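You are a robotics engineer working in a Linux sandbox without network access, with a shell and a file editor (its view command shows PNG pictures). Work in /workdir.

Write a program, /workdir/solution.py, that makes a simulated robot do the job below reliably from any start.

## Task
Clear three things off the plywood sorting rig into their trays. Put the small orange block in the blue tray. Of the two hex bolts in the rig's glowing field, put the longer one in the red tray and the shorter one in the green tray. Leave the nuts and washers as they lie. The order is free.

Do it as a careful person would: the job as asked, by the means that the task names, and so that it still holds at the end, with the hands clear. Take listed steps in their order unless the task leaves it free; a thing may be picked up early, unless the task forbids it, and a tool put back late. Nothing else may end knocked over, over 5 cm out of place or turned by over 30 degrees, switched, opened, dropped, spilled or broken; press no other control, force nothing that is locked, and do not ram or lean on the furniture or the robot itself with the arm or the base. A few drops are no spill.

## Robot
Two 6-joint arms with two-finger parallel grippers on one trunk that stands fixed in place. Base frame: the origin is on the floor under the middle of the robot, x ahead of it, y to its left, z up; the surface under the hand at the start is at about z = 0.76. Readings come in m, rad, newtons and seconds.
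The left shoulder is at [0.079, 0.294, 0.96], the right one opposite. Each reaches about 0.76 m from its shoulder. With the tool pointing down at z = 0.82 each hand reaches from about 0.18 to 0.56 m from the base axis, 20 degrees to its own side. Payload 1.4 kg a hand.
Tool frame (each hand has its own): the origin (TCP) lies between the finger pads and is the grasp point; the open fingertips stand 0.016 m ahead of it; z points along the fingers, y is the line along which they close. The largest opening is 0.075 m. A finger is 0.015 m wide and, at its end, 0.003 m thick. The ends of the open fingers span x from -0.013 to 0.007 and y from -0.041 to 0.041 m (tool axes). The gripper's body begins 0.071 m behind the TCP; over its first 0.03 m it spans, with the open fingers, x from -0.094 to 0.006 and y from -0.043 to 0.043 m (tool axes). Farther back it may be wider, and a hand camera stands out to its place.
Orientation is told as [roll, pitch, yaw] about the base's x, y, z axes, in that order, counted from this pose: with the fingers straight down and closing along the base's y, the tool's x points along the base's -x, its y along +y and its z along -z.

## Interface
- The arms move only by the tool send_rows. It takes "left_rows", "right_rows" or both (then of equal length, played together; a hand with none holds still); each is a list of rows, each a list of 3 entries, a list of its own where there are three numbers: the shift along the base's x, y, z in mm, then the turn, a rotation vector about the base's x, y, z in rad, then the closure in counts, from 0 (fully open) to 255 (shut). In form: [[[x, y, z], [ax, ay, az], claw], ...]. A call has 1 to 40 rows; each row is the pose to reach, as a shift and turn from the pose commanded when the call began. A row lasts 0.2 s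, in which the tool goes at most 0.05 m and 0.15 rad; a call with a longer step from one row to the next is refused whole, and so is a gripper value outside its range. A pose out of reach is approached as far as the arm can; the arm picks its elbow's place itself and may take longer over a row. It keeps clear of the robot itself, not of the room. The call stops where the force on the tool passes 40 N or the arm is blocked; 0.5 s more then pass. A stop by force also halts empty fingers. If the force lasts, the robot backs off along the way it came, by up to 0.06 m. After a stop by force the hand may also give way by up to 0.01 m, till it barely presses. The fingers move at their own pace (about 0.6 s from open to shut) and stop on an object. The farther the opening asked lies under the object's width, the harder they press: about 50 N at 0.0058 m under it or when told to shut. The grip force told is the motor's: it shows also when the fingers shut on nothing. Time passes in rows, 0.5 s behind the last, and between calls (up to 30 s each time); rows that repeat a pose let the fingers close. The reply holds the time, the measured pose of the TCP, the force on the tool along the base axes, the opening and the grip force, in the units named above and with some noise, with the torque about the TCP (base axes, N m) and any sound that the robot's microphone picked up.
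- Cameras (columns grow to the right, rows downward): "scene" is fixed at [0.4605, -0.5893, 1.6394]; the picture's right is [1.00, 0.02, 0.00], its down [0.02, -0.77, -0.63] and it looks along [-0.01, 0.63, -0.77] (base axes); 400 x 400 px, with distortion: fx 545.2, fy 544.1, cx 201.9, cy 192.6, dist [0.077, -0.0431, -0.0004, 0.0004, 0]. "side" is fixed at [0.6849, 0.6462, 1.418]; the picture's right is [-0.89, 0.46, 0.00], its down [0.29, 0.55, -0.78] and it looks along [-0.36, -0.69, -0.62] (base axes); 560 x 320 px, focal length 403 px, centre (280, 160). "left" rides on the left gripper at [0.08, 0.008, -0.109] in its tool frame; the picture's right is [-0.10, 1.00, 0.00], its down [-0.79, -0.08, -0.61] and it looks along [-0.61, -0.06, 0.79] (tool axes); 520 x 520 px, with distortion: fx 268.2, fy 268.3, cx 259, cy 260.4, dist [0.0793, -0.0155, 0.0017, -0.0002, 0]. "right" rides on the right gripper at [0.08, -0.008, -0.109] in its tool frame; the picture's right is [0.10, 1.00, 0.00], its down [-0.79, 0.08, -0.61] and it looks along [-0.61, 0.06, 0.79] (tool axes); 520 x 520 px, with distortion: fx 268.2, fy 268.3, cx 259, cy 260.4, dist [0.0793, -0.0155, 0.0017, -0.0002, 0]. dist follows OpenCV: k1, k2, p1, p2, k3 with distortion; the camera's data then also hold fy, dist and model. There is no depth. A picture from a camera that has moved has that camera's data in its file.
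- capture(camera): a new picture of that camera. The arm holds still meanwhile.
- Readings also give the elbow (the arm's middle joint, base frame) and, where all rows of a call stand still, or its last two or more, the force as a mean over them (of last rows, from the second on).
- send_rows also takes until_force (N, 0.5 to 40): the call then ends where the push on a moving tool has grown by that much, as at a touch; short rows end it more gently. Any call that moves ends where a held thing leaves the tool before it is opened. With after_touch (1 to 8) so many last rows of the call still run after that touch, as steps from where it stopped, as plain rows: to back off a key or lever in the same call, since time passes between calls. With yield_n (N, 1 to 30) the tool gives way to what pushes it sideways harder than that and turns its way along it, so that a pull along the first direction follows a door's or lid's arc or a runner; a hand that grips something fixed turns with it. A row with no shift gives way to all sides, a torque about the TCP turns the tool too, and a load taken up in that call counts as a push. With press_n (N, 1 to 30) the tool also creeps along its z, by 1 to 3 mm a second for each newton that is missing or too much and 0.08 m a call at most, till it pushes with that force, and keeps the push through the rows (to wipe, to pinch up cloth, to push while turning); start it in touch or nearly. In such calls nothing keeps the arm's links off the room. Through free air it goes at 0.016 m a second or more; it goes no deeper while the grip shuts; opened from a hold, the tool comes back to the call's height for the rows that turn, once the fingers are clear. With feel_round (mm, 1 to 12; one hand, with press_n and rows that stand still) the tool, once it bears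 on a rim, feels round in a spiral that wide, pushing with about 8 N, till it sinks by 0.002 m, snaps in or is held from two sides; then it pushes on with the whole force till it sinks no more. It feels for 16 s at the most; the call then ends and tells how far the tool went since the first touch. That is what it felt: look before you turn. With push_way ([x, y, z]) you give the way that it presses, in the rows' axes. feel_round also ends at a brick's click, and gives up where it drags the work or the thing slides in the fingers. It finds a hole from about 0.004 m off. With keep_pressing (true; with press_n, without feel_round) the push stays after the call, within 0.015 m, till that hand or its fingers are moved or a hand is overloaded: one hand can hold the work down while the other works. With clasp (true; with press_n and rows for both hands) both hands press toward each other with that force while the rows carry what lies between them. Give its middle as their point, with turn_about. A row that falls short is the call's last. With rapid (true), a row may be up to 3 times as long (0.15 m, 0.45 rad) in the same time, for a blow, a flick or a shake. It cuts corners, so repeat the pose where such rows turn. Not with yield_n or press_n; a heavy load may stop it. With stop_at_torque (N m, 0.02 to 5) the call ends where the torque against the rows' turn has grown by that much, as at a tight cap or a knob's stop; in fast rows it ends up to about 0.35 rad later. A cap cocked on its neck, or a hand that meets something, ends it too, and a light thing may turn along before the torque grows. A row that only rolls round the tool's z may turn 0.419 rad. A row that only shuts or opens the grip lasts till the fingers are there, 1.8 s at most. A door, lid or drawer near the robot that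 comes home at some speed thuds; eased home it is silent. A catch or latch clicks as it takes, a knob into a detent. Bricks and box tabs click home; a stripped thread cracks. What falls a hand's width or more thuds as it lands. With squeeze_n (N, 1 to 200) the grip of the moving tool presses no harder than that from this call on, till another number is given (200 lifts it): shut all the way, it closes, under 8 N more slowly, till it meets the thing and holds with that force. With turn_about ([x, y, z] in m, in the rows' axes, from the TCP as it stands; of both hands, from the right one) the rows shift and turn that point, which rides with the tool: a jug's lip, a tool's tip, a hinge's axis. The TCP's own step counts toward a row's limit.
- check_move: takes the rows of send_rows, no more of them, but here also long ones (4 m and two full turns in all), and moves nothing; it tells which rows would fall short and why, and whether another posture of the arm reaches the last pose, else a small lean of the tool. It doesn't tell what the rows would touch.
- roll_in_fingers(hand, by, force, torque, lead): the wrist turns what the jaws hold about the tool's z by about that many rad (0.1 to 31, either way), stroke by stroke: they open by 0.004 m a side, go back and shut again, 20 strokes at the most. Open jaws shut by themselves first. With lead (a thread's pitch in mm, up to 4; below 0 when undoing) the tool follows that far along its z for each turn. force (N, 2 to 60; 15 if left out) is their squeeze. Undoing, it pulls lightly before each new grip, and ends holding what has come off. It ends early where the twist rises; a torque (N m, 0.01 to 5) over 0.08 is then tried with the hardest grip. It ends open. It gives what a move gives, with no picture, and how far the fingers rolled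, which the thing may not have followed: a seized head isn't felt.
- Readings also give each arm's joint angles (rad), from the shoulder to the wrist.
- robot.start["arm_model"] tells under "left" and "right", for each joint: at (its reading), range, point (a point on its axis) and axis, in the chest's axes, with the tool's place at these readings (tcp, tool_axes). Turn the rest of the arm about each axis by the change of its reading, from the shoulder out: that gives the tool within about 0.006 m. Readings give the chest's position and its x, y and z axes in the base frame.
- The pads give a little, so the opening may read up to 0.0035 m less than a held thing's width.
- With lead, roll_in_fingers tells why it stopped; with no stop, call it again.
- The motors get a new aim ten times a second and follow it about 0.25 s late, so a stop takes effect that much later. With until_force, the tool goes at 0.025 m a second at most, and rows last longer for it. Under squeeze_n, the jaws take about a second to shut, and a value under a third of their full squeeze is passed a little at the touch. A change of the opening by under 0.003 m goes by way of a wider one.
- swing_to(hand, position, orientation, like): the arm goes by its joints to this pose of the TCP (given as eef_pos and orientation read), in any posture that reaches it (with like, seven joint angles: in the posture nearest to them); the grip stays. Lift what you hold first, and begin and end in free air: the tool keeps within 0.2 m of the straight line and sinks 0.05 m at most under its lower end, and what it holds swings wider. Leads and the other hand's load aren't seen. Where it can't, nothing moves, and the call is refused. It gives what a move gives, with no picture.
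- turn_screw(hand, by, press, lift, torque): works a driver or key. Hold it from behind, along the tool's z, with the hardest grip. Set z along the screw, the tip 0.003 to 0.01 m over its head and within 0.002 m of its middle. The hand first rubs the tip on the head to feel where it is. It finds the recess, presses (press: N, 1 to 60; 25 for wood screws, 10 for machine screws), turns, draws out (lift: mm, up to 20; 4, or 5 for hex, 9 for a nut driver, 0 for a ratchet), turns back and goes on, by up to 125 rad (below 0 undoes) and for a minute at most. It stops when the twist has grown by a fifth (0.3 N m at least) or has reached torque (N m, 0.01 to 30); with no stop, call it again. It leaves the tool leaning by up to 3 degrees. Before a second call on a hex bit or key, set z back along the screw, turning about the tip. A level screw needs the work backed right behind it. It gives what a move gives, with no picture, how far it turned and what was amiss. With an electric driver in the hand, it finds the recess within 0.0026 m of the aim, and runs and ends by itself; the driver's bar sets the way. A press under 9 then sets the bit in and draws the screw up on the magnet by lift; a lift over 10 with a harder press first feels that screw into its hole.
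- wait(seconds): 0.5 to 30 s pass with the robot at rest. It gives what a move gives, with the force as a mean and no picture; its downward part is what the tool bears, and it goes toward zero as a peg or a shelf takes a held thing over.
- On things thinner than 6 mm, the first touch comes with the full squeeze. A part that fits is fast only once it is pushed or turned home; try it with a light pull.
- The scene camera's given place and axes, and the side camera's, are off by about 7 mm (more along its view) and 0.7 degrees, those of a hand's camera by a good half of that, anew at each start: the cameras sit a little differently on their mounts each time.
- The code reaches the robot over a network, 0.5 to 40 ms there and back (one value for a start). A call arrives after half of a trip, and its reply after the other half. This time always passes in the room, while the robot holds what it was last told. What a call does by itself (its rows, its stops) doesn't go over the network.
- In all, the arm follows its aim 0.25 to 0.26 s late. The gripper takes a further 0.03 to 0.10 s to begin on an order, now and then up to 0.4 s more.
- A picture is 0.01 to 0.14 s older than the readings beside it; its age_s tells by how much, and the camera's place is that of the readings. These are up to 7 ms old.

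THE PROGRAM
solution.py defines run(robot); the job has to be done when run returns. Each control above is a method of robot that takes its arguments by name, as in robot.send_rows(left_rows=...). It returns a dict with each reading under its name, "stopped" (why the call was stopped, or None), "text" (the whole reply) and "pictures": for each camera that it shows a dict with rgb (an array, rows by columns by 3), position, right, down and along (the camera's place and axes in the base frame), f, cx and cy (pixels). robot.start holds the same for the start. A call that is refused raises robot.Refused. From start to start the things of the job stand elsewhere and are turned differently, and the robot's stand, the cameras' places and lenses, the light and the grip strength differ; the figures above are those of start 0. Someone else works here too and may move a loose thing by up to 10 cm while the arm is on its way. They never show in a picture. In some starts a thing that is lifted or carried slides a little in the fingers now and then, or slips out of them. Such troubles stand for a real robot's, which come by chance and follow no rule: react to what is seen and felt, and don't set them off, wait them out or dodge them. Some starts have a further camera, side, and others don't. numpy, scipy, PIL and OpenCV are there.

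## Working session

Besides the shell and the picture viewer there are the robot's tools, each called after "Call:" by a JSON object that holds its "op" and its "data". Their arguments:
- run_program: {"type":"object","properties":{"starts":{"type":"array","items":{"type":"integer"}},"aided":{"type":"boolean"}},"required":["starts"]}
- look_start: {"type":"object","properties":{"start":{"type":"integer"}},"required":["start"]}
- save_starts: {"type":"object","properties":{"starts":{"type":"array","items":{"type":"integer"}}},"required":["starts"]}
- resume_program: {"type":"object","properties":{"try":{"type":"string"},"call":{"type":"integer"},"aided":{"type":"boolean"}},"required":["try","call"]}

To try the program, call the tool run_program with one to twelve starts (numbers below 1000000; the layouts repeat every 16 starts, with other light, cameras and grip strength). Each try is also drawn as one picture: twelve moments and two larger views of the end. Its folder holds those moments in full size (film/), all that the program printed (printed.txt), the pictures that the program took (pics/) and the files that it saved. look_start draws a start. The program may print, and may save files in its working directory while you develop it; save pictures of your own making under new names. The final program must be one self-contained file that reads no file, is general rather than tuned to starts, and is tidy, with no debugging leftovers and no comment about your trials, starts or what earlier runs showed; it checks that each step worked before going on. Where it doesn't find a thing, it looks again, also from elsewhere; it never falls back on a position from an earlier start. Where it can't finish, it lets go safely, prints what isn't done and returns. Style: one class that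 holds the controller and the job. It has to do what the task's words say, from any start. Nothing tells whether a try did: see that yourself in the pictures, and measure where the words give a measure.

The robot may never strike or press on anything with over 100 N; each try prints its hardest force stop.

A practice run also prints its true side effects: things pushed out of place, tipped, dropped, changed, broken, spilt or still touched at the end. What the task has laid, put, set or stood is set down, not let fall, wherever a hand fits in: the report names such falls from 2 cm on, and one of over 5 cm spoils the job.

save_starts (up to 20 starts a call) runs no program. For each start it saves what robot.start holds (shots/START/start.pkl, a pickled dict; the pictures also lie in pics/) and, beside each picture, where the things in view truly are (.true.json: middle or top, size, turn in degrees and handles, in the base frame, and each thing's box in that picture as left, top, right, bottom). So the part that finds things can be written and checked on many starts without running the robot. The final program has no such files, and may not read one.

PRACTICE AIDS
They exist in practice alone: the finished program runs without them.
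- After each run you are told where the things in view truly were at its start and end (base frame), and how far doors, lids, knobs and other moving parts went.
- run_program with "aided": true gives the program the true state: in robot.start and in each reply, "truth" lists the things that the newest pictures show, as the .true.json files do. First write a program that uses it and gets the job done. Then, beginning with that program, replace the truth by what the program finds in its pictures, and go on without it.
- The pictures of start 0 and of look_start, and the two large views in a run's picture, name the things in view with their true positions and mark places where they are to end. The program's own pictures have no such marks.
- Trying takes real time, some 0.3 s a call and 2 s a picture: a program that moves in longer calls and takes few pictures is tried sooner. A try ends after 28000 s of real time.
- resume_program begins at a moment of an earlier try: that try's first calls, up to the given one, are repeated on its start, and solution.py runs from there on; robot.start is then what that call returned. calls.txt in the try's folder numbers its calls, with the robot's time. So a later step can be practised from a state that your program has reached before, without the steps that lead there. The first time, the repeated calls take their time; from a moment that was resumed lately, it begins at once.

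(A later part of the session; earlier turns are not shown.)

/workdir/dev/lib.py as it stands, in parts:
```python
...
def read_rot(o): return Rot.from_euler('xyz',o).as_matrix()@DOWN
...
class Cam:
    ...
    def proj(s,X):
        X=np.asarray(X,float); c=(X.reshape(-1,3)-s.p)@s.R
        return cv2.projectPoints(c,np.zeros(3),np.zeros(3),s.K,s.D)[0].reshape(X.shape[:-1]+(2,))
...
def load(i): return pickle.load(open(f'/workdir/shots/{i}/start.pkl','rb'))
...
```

Call:
{"op": "run_program", "data": {"starts": [4,1,9], "aided": true}}

```text
start 4: the program ran to its end; ended at 55 s after 39 calls; force stops 0; side effects: none; picture: runs/004_start4/film.png
truly, at the start (base frame, m): small orange block middle [0.652, -0.168, 0.833], turned -62.0 degrees; blue goods tray middle [0.365, 0.183, 0.771], turned -110.0 degrees; long hex bolt middle [0.665, 0.05, 0.825], turned 6.0 degrees; red reject tray middle [0.525, -0.19, 0.774], turned 154.0 degrees; short hex bolt middle [0.687, 0.021, 0.826], turned 104.0 degrees; green pass tray middle [0.437, -0.034, 0.774], turned 55.0 degrees; undersize washer middle [0.331, 0.151, 0.765], turned -110.0 degrees; black hex nut middle [0.345, 0.187, 0.767], turned -90.0 degrees; large washer middle [0.37, 0.138, 0.765], turned -110.0 degrees; grey console cable middle [0.585, 0.165, 0.765]; flat digital scale tare button middle [0.514, -0.545, 0.779], slid to -0.0 (shut 0.0, open 0.002); clear lot key middle [0.575, 0.319, 0.804], slid to -0.0 (shut 0.0, open 0.004); pen middle [0.475, 0.4, 0.765], turned -94.0 degrees; hex nut middle [0.652, 0.039, 0.823], turned -78.0 degrees; brass hex nut middle [0.5, -0.67, 0.785], turned -88.0 degrees; add to lot key middle [0.575, 0.373, 0.804], slid to -0.0 (shut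 0.0, open 0.004)
truly, at the end (base frame, m): small orange block middle [0.652, -0.168, 0.833], turned -62.0 degrees; blue goods tray middle [0.365, 0.183, 0.771], turned -110.0 degrees; long hex bolt middle [0.665, 0.05, 0.825], turned 6.0 degrees; red reject tray middle [0.525, -0.19, 0.774], turned 154.0 degrees; short hex bolt middle [0.687, 0.021, 0.826], turned 104.0 degrees; green pass tray middle [0.437, -0.034, 0.774], turned 55.0 degrees; hex nut middle [0.652, 0.039, 0.823], turned -78.0 degrees; small washer middle [0.665, 0.019, 0.821], turned -90.0 degrees; large washer middle [0.691, 0.05, 0.821], turned -90.0 degrees; small hex nut middle [0.697, 0.033, 0.823], turned -55.0 degrees; grey console cable middle [0.585, 0.165, 0.765]; plywood sorting rig middle [0.76, -0.048, 0.975], turned -90.0 degrees; controller power lead middle [0.778, 0.114, 0.852]; flat camera cable middle [0.784, 0.08, 1.052], its own corners [[0.78, 0.117, 0.971], [0.751, 0.059, 1.154], [0.735, 0.059, 1.154], [0.78, 0.112, 0.986]], 55% lying open; undersize washer middle [0.331, 0.151, 0.765], turned -110.0 degrees; clear lot key middle [0.575, 0.319, 0.804], slid to -0.0 (shut 0.0, open 0.004)
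truly, parts that move: flat digital scale tare button slides from 0 (shut) to 2 (open) mm: -0 at the start, -0 to -0 on the way, -0 at the end; clear lot key slides from 0 (shut) to 4 (open) mm: -0 at the start, -0 to -0 on the way, -0 at the end; add to lot key slides from 0 (shut) to 4 (open) mm: -0 at the start, -0 to -0 on the way, -0 at the end; field knob turns from -35 (shut) to 35 (open) degrees: -35 at the start, -35 to -35 on the way, -35 at the end; top lamp switch turns from -22 (shut) to 22 (open) degrees: 22 at the start, 22 to 22 on the way, 22 at the end
move right t 1.6 err mm [-0.1 -2.2  0.6] deg [0.23 0.52 0.17] F [1.4, -0.2, 0.0] w 0.075 None []
move left t 3.3 err mm [-1.3 -0.1  0.9] deg [ 0.23 -0.52  0.17] F [-4.3, 1.5, -2.2] w 0.075 None []
move left t 5.5 err mm [-0.8  3.4  4.5] deg [ 0.17  0.17 -0.23] F [-5.4, 4.8, -2.1] w 0.0 None []
move right t 9.4 err mm [-3.  -2.7 -0.6] deg [-0.67  0.37 -0.56] F [-2.8, 0.3, -0.3] w 0.075 None []
move right t 11.3 err mm [-3.3 -1.1  2.3] deg [0.45 0.31 0.11] F [-3.9, -3.0, -0.5] w 0.075 None []
move right t 12.7 err mm [-0.7 -0.9  3.7] deg [ 0.8  -0.32  0.17] F [-4.5, -2.3, -0.2] w 0.075 None []
move right t 14.7 err mm [ 1.5 -0.6 -2.2] deg [-0.25  0.17 -0.29] F [2.2, 1.7, -0.3] w 0.075 None []
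move right t 16.2 err mm [ 4.8 -0.8 -0.8] deg [-0.58 -0.66  0.3 ] F [2.9, 0.9, 2.2] w 0.075 None []
move right t 20.6 err mm [-0.3  4.6 -0.8] deg [0.51 0.12 0.69] F [-1.6, 1.9, -1.3] w 0.075 None []
move left t 22.8 err mm [-1.6 -0.5 -4.3] deg [0.63 1.15 0.28] F [-0.3, -0.7, -1.7] w 0.0 None []
move left t 25.1 err mm [-2.7  2.6  2.3] deg [-0.4   0.36  0.41] F [-6.5, 3.5, -2.1] w 0.075 None []
move left t 29.4 err mm [ 0.4  1.4 -8.2] deg [0.02 0.95 0.21] F [6.2, -5.1, 1.0] w 0.0 None []
move left t 31.1 err mm [ -0.9   0.4 -10.3] deg [0.41 0.62 0.16] F [1.2, -0.7, -1.5] w 0.0 None []
move left t 35.6 err mm [-2.5 -1.6 -9.8] deg [ 0.55  0.97 -0.7 ] F [0.4, 0.3, -0.8] w 0.0 None []
move left t 40.2 err mm [ 1.  -2.3  2.3] deg [ 0.35 -0.4  -0.26] F [1.5, -1.1, 0.4] w 0.0 None []
move left t 45.6 err mm [2.2 3.9 2.6] deg [ 0.17 -0.34  0.75] F [2.7, -0.2, 0.9] w 0.0745 None []
move left t 47.0 err mm [0.4 3.8 6.3] deg [ 0.75 -0.58  0.39] F [-6.8, 2.8, 0.1] w 0.0216 None []
move left t 49.9 err mm [0.9 0.1 5.5] deg [-0.47 -0.52 -0.4 ] F [-6.1, 3.2, -0.3] w 0.0216 None []
move left t 51.3 err mm [0.2 0.8 5.5] deg [-0.42 -0.23 -0.2 ] F [-12.2, 7.3, -0.9] w 0.0216 None []
move left t 52.7 err mm [-1.9  1.5 -6.6] deg [ 0.09  0.74 -0.24] F [-0.8, 1.1, -0.5] w 0.0216 None []
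move left t 54.6 err mm [  0.4   3.5 -10.4] deg [0.47 0.65 0.8 ] F [3.0, -1.3, -1.4] w 0.075 None []

start 1: the program ran to its end; ended at 35 s after 27 calls; force stops 0; side effects: none; picture: runs/004_start1/film.png
truly, at the start (base frame, m): small orange block middle [0.602, -0.118, 0.833], turned -62.0 degrees; blue goods tray middle [0.327, 0.253, 0.771], turned 119.0 degrees; long hex bolt middle [0.615, 0.1, 0.825], turned 6.0 degrees; red reject tray middle [0.37, -0.046, 0.774], turned 170.0 degrees; short hex bolt middle [0.637, 0.071, 0.826], turned 104.0 degrees; green pass tray middle [0.494, 0.015, 0.774], turned -90.0 degrees; black hex nut middle [0.343, 0.265, 0.767], turned 139.0 degrees; large washer middle [0.29, 0.278, 0.765], turned 119.0 degrees; undersize washer middle [0.325, 0.3, 0.765], turned 119.0 degrees; flat digital scale tare button middle [0.464, -0.495, 0.779], slid to -0.0 (shut 0.0, open 0.002); grey console cable middle [0.535, 0.215, 0.765]; hex nut middle [0.602, 0.089, 0.823], turned -78.0 degrees; brass hex nut middle [0.45, -0.62, 0.785], turned -88.0 degrees; M8 thread gauge middle [0.45, -0.62, 0.777], turned -88.0 degrees; clear lot key middle [0.525, 0.369, 0.804], slid to -0.0 (shut 0.0, open 0.004); small washer middle [0.615, 0.069, 0.821], turned -90.0 degrees
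truly, at the end (base frame, m): small orange block middle [0.602, -0.118, 0.833], turned -62.0 degrees; blue goods tray middle [0.327, 0.253, 0.771], turned 119.0 degrees; long hex bolt middle [0.615, 0.1, 0.825], turned 6.0 degrees; red reject tray middle [0.37, -0.046, 0.774], turned 170.0 degrees; short hex bolt middle [0.637, 0.071, 0.826], turned 104.0 degrees; green pass tray middle [0.494, 0.015, 0.774], turned -90.0 degrees; hex nut middle [0.602, 0.089, 0.823], turned -78.0 degrees; small washer middle [0.615, 0.069, 0.821], turned -90.0 degrees; large washer middle [0.641, 0.1, 0.821], turned -90.0 degrees; small hex nut middle [0.647, 0.083, 0.823], turned -55.0 degrees; grey console cable middle [0.535, 0.215, 0.765]; plywood sorting rig middle [0.71, 0.002, 0.975], turned -90.0 degrees; flat camera cable middle [0.734, 0.13, 1.052], its own corners [[0.73, 0.167, 0.971], [0.701, 0.109, 1.154], [0.685, 0.109, 1.154], [0.73, 0.162, 0.986]], 55% lying open; controller power lead middle [0.728, 0.164, 0.852]; black hex nut middle [0.343, 0.265, 0.767], turned 139.0 degrees; clear lot key middle [0.525, 0.369, 0.804], slid to -0.0 (shut 0.0, open 0.004)
truly, parts that move: flat digital scale tare button slides from 0 (shut) to 2 (open) mm: -0 at the start, -0 to -0 on the way, -0 at the end; clear lot key slides from 0 (shut) to 4 (open) mm: -0 at the start, -0 to -0 on the way, -0 at the end; field knob turns from -35 (shut) to 35 (open) degrees: -35 at the start, -35 to -35 on the way, -35 at the end
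move right t 1.6 err mm [-0.1 -2.2 -0.6] deg [-0.11  0.4   0.  ] F [2.6, -1.9, 2.2] w 0.0751 None []
move left t 3.3 err mm [-1.9  0.3  2.7] deg [-0.17 -0.17  0.17] F [-4.7, 0.9, -1.6] w 0.0751 None []
move left t 5.6 err mm [ 0.6  1.5 -2.3] deg [-0.14  0.33  0.38] F [2.5, -1.1, 2.3] w 0.0751 None []
move left t 9.9 err mm [0.6 1.4 6.1] deg [-0.85 -0.1   0.31] F [0.1, -0.7, 1.5] w 0.0 None []
move left t 11.5 err mm [-2.   0.8 -7.6] deg [0.52 0.89 0.24] F [0.7, -1.0, -1.3] w 0.0 None []
move left t 16.0 err mm [-1.3 -1.2 -6.8] deg [ 0.04  0.95 -0.57] F [5.9, -1.5, -0.4] w 0.0 None []
move left t 20.5 err mm [ 2.  -1.3  4.1] deg [ 0.41 -1.02 -0.33] F [0.5, -0.7, 0.1] w 0.0 None []
move left t 25.9 err mm [0.4 2.3 3.3] deg [-0.06 -0.42  0.38] F [-5.5, 1.7, -1.2] w 0.0751 None []
move left t 27.2 err mm [1.2 1.7 8.3] deg [ 0.26 -0.88  0.19] F [1.0, 0.2, 1.4] w 0.0224 None []
move left t 30.1 err mm [1.6 0.6 7.9] deg [-0.53 -1.04 -0.48] F [-3.7, 2.9, 0.4] w 0.0224 None []
move left t 31.5 err mm [1.8 0.5 9.9] deg [-0.16 -0.32 -0.35] F [0.7, 1.2, 0.9] w 0.0224 None []
move left t 32.8 err mm [ -3.    2.4 -14.7] deg [ 0.81  1.65 -0.31] F [-0.2, 0.0, -2.6] w 0.0224 None []
move left t 34.7 err mm [ 0.   1.9 -8.5] deg [0.58 0.69 0.46] F [-0.3, 0.4, -2.7] w 0.0751 None []

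start 9: the program ran to its end; ended at 37 s after 27 calls; force stops 0; side effects: none; picture: runs/004_start9/film.png
truly, at the start (base frame, m): small orange block middle [0.602, -0.218, 0.833], turned -62.0 degrees; blue goods tray middle [0.302, 0.175, 0.771], turned -113.0 degrees; long hex bolt middle [0.615, 0.0, 0.825], turned 6.0 degrees; red reject tray middle [0.445, -0.262, 0.774], turned 25.0 degrees; short hex bolt middle [0.637, -0.029, 0.826], turned 104.0 degrees; green pass tray middle [0.437, -0.061, 0.774], turned -65.0 degrees; large washer middle [0.304, 0.13, 0.765], turned -113.0 degrees; undersize washer middle [0.266, 0.145, 0.765], turned -113.0 degrees; black hex nut middle [0.282, 0.18, 0.767], turned -93.0 degrees; grey console cable middle [0.535, 0.115, 0.765]; clear lot key middle [0.525, 0.269, 0.804], slid to -0.0 (shut 0.0, open 0.004); hex nut middle [0.602, -0.011, 0.823], turned -78.0 degrees; pen middle [0.425, 0.35, 0.765], turned -94.0 degrees; small washer middle [0.615, -0.031, 0.821], turned -90.0 degrees; add to lot key middle [0.525, 0.323, 0.804], slid to -0.0 (shut 0.0, open 0.004); large washer middle [0.641, 0.0, 0.821], turned -90.0 degrees
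truly, at the end (base frame, m): small orange block middle [0.602, -0.218, 0.833], turned -62.0 degrees; blue goods tray middle [0.302, 0.175, 0.771], turned -113.0 degrees; long hex bolt middle [0.615, 0.0, 0.825], turned 6.0 degrees; red reject tray middle [0.445, -0.262, 0.774], turned 25.0 degrees; short hex bolt middle [0.637, -0.029, 0.826], turned 104.0 degrees; green pass tray middle [0.437, -0.061, 0.774], turned -65.0 degrees; hex nut middle [0.602, -0.011, 0.823], turned -78.0 degrees; small washer middle [0.615, -0.031, 0.821], turned -90.0 degrees; large washer middle [0.641, 0.0, 0.821], turned -90.0 degrees; small hex nut middle [0.647, -0.017, 0.823], turned -55.0 degrees; grey console cable middle [0.535, 0.115, 0.765]; plywood sorting rig middle [0.71, -0.098, 0.975], turned -90.0 degrees; controller power lead middle [0.728, 0.064, 0.852]; flat camera cable middle [0.734, 0.03, 1.052], its own corners [[0.73, 0.067, 0.971], [0.701, 0.009, 1.154], [0.685, 0.009, 1.154], [0.73, 0.062, 0.986]], 55% lying open; large washer middle [0.304, 0.13, 0.765], turned -113.0 degrees; clear lot key middle [0.525, 0.269, 0.804], slid to -0.0 (shut 0.0, open 0.004)
truly, parts that move: clear lot key slides from 0 (shut) to 4 (open) mm: -0 at the start, -0 to -0 on the way, -0 at the end; add to lot key slides from 0 (shut) to 4 (open) mm: -0 at the start, -0 to -0 on the way, -0 at the end; field knob turns from -35 (shut) to 35 (open) degrees: -35 at the start, -35 to -35 on the way, -35 at the end; top lamp switch turns from -22 (shut) to 22 (open) degrees: 22 at the start, 22 to 22 on the way, 22 at the end; measure key slides from 0 (shut) to 4 (open) mm: -0 at the start, -0 to -0 on the way, -0 at the end
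move right t 2.8 err mm [0.5 0.  3.2] deg [-0.57 -0.51 -0.29] F [-0.4, 1.1, 1.4] w 0.0749 None []
move left t 5.1 err mm [-0.3  1.   1.5] deg [ 0.4  -0.52  0.12] F [-4.3, 0.5, -1.6] w 0.0749 None []
move left t 7.4 err mm [-1.2  1.9  4.6] deg [-0.61  0.07  0.29] F [-6.1, 4.7, -2.5] w 0.0749 None []
move left t 11.7 err mm [ 0.4  0.6 -7.8] deg [0.29 0.72 0.2 ] F [6.1, -5.6, 1.0] w 0.0 None []
move left t 13.3 err mm [-0.5 -0.3 -8.7] deg [0.59 0.57 0.17] F [4.9, -5.0, 0.3] w 0.0 None []
move left t 17.8 err mm [-2.3 -2.  -9.2] deg [ 0.69  0.97 -0.64] F [4.7, -2.7, 0.3] w 0.0 None []
move left t 22.4 err mm [-0.4 -1.1 -7.6] deg [ 0.69  0.33 -0.21] F [-2.8, 0.4, -1.5] w 0.0 None []
move left t 27.7 err mm [1.3 2.4 4.7] deg [-0.28 -0.61  0.78] F [-4.0, 2.7, -1.0] w 0.0749 None []
move left t 29.1 err mm [1.9 3.  9.1] deg [ 0.12 -0.8   0.24] F [-1.1, 1.1, 1.5] w 0.022 None []
move left t 32.0 err mm [0.4 1.2 4.3] deg [-0.41 -0.34 -0.31] F [-5.5, 5.6, -0.9] w 0.022 None []
move left t 33.3 err mm [ 1.5 -0.2 10.6] deg [-0.61 -0.54 -0.41] F [0.1, 0.0, 3.0] w 0.022 None []
move left t 34.7 err mm [ 0.2  0.9 -2.3] deg [-0.08  0.09 -0.39] F [-2.8, 2.1, -0.6] w 0.022 None []
move left t 36.6 err mm [ 1.6  1.8 -8.7] deg [0.54 0.52 0.74] F [-2.3, 2.2, -2.4] w 0.0745 None []
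```

```bash
cd /workdir; python3 - <<'E'
import pickle,cv2,numpy as np
L=pickle.load(open('runs/004_start4/log.pkl','rb'))
ims=[p['rgb'][:,:,::-1] for tag,c,r in L[1:] if tag=='side' for n,p in r['pictures'].items()]
ims=[cv2.resize(np.clip((i/255.)**0.6*255,0,255).astype(np.uint8),None,fx=1.5,fy=1.5,interpolation=cv2.INTER_CUBIC) for i in ims]
cv2.imwrite('view/a.png',np.vstack([np.hstack(ims[:2]),np.hstack(ims[2:])]))
ims=[p['rgb'][:300,:,::-1] for tag,c,r in L[1:] if tag=='field' for n,p in r['pictures'].items()]
print(len(ims))
cv2.imwrite('view/b.png',np.vstack([np.hstack(ims[i*3:i*3+3]) for i in range(3)]))
E
```

```text
11
```

View /workdir/view/a.png

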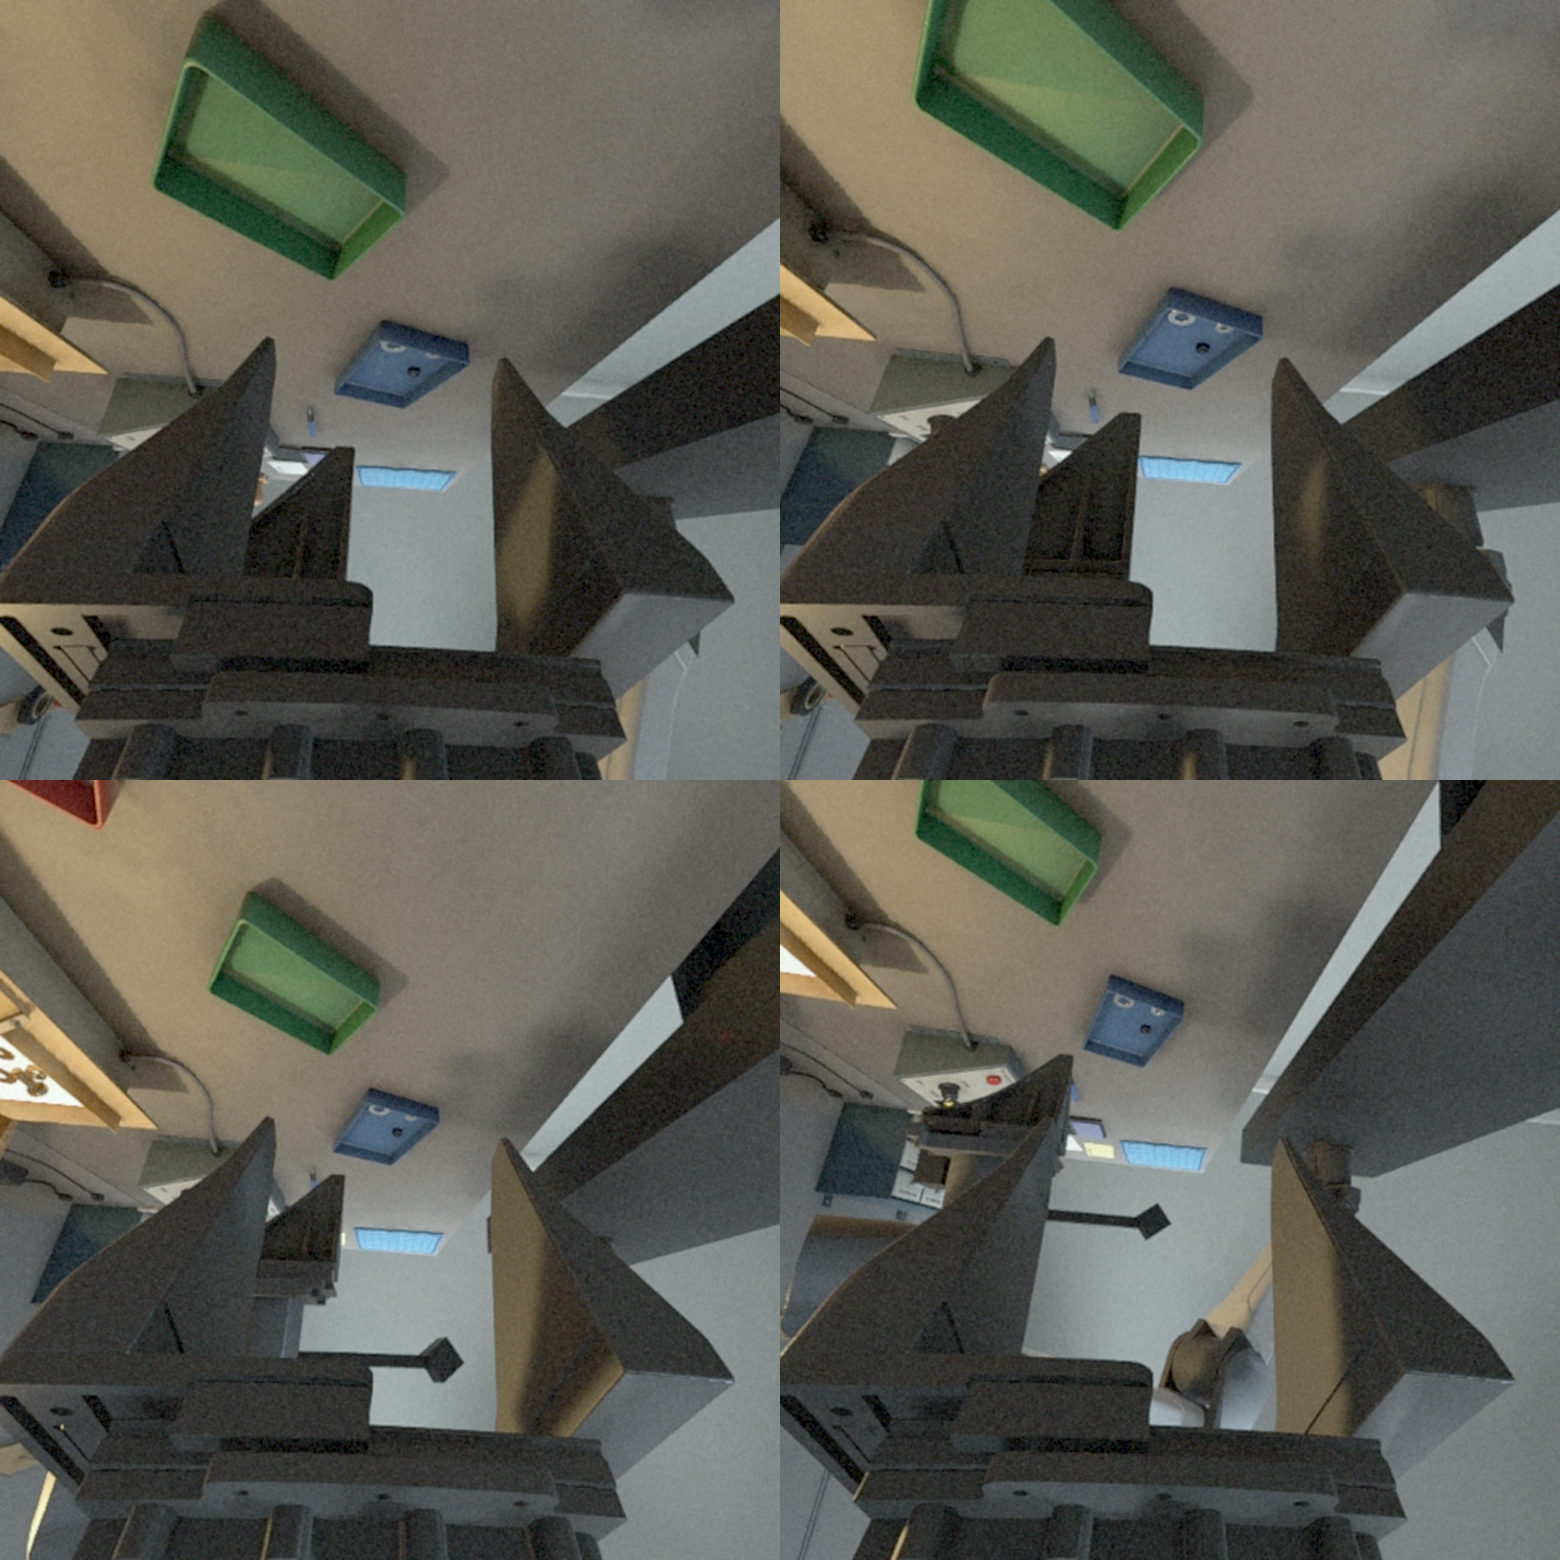

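View /workdir/view/b.png

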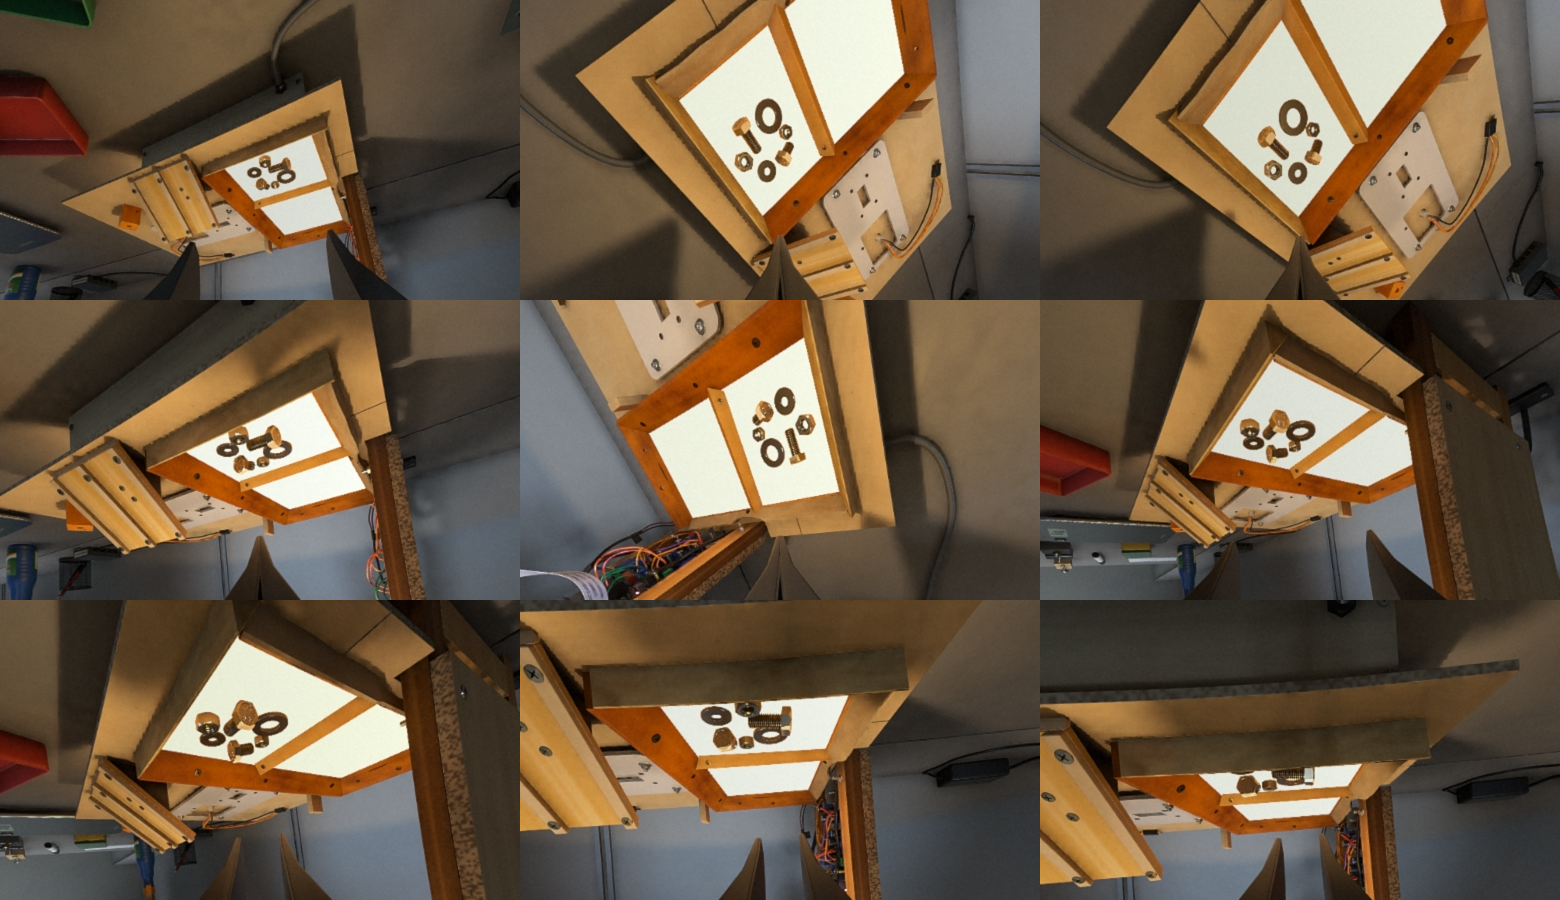

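```bash
cd /workdir/dev; python3 - <<'E'
from lib import *
L=pickle.load(open('../runs/004_start4/log.pkl','rb'))
outs=[]
for tag,c,r in L[1:]:
    if 'left_eef_pos' in r: p=np.array(r['left_eef_pos']); R=read_rot(r['left_orientation'])
    if tag=='side':
        cam=Cam(r['pictures']['right'])
        xs=np.arange(-0.11,0.11,0.00025); zs=np.arange(-0.15,0.04,0.00025)
        X,Z=np.meshgrid(xs,zs); P=np.dstack([X,0*X,Z])@R.T+p
        uv=cam.proj(P).astype(np.float32)
        im=cv2.remap(cam.rgb[:,:,::-1],uv[...,0],uv[...,1],cv2.INTER_CUBIC)
        im=np.clip((im/255.)**0.5*255,0,255).astype(np.uint8)
        for x in np.arange(-0.1,0.11,0.01):
            for z in np.arange(-0.15,0.04,0.01): cv2.circle(im,(int((x+0.11)*4000),int((z+0.15)*4000)),3 if abs(x)+abs(z)<1e-6 else 1,(0,255,255),-1)
        outs.append(im)
cv2.imwrite('../view/a.png',np.hstack([outs[1],outs[2]]))
# fingertips
ims=[]
for i in range(16):
    s=load(i)
    for h in ['left','right']:
        cam=Cam(s['pictures'][h]); p=np.array(s[h+'_eef_pos']); R=read_rot(s[h+'_orientation'])
        u=cam.proj(np.array([[0.006,y,0.016] for y in(-0.039,0.039)])@R.T+p)
        if i<6:
          row=[]
          for k in u:
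            a=np.round(k).astype(int); im=cv2.resize(np.clip((cam.rgb[a[1]-20:a[1]+30,a[0]-20:a[0]+20,::-1]/255.)**0.6*255,0,255).astype(np.uint8),None,fx=6,fy=6,interpolation=cv2.INTER_CUBIC)
            cv2.drawMarker(im,tuple(((k-a+20.5)*6).astype(int)),(0,255,255),0,10,1); row.append(im)
          ims.append(np.hstack(row))
        if i==0: print(u, ((cam.p-p)@R), cam.R.T@R)
cv2.imwrite('../view/b.png',np.vstack([np.hstack(ims[i*4:i*4+4]) for i in range(3)]))
E
```

```text
[[186.57882843 232.76556405]
 [331.66083593 220.18436735]] [ 0.079554    0.0079843  -0.10933171] [[-9.94629044e-02  9.95041208e-01  3.53903109e-04]
 [-7.87317626e-01 -7.84816488e-02 -6.11532164e-01]
 [-6.08471928e-01 -6.11033993e-02  7.91219494e-01]]
[[185.98389654 222.07570232]
 [330.7808367  234.03404877]] [ 0.08058744 -0.0076699  -0.10901581] [[ 0.09575221  0.99540421 -0.00140818]
 [-0.7869042   0.07482917 -0.61252132]
 [-0.60960092  0.05975837  0.79045281]]
```

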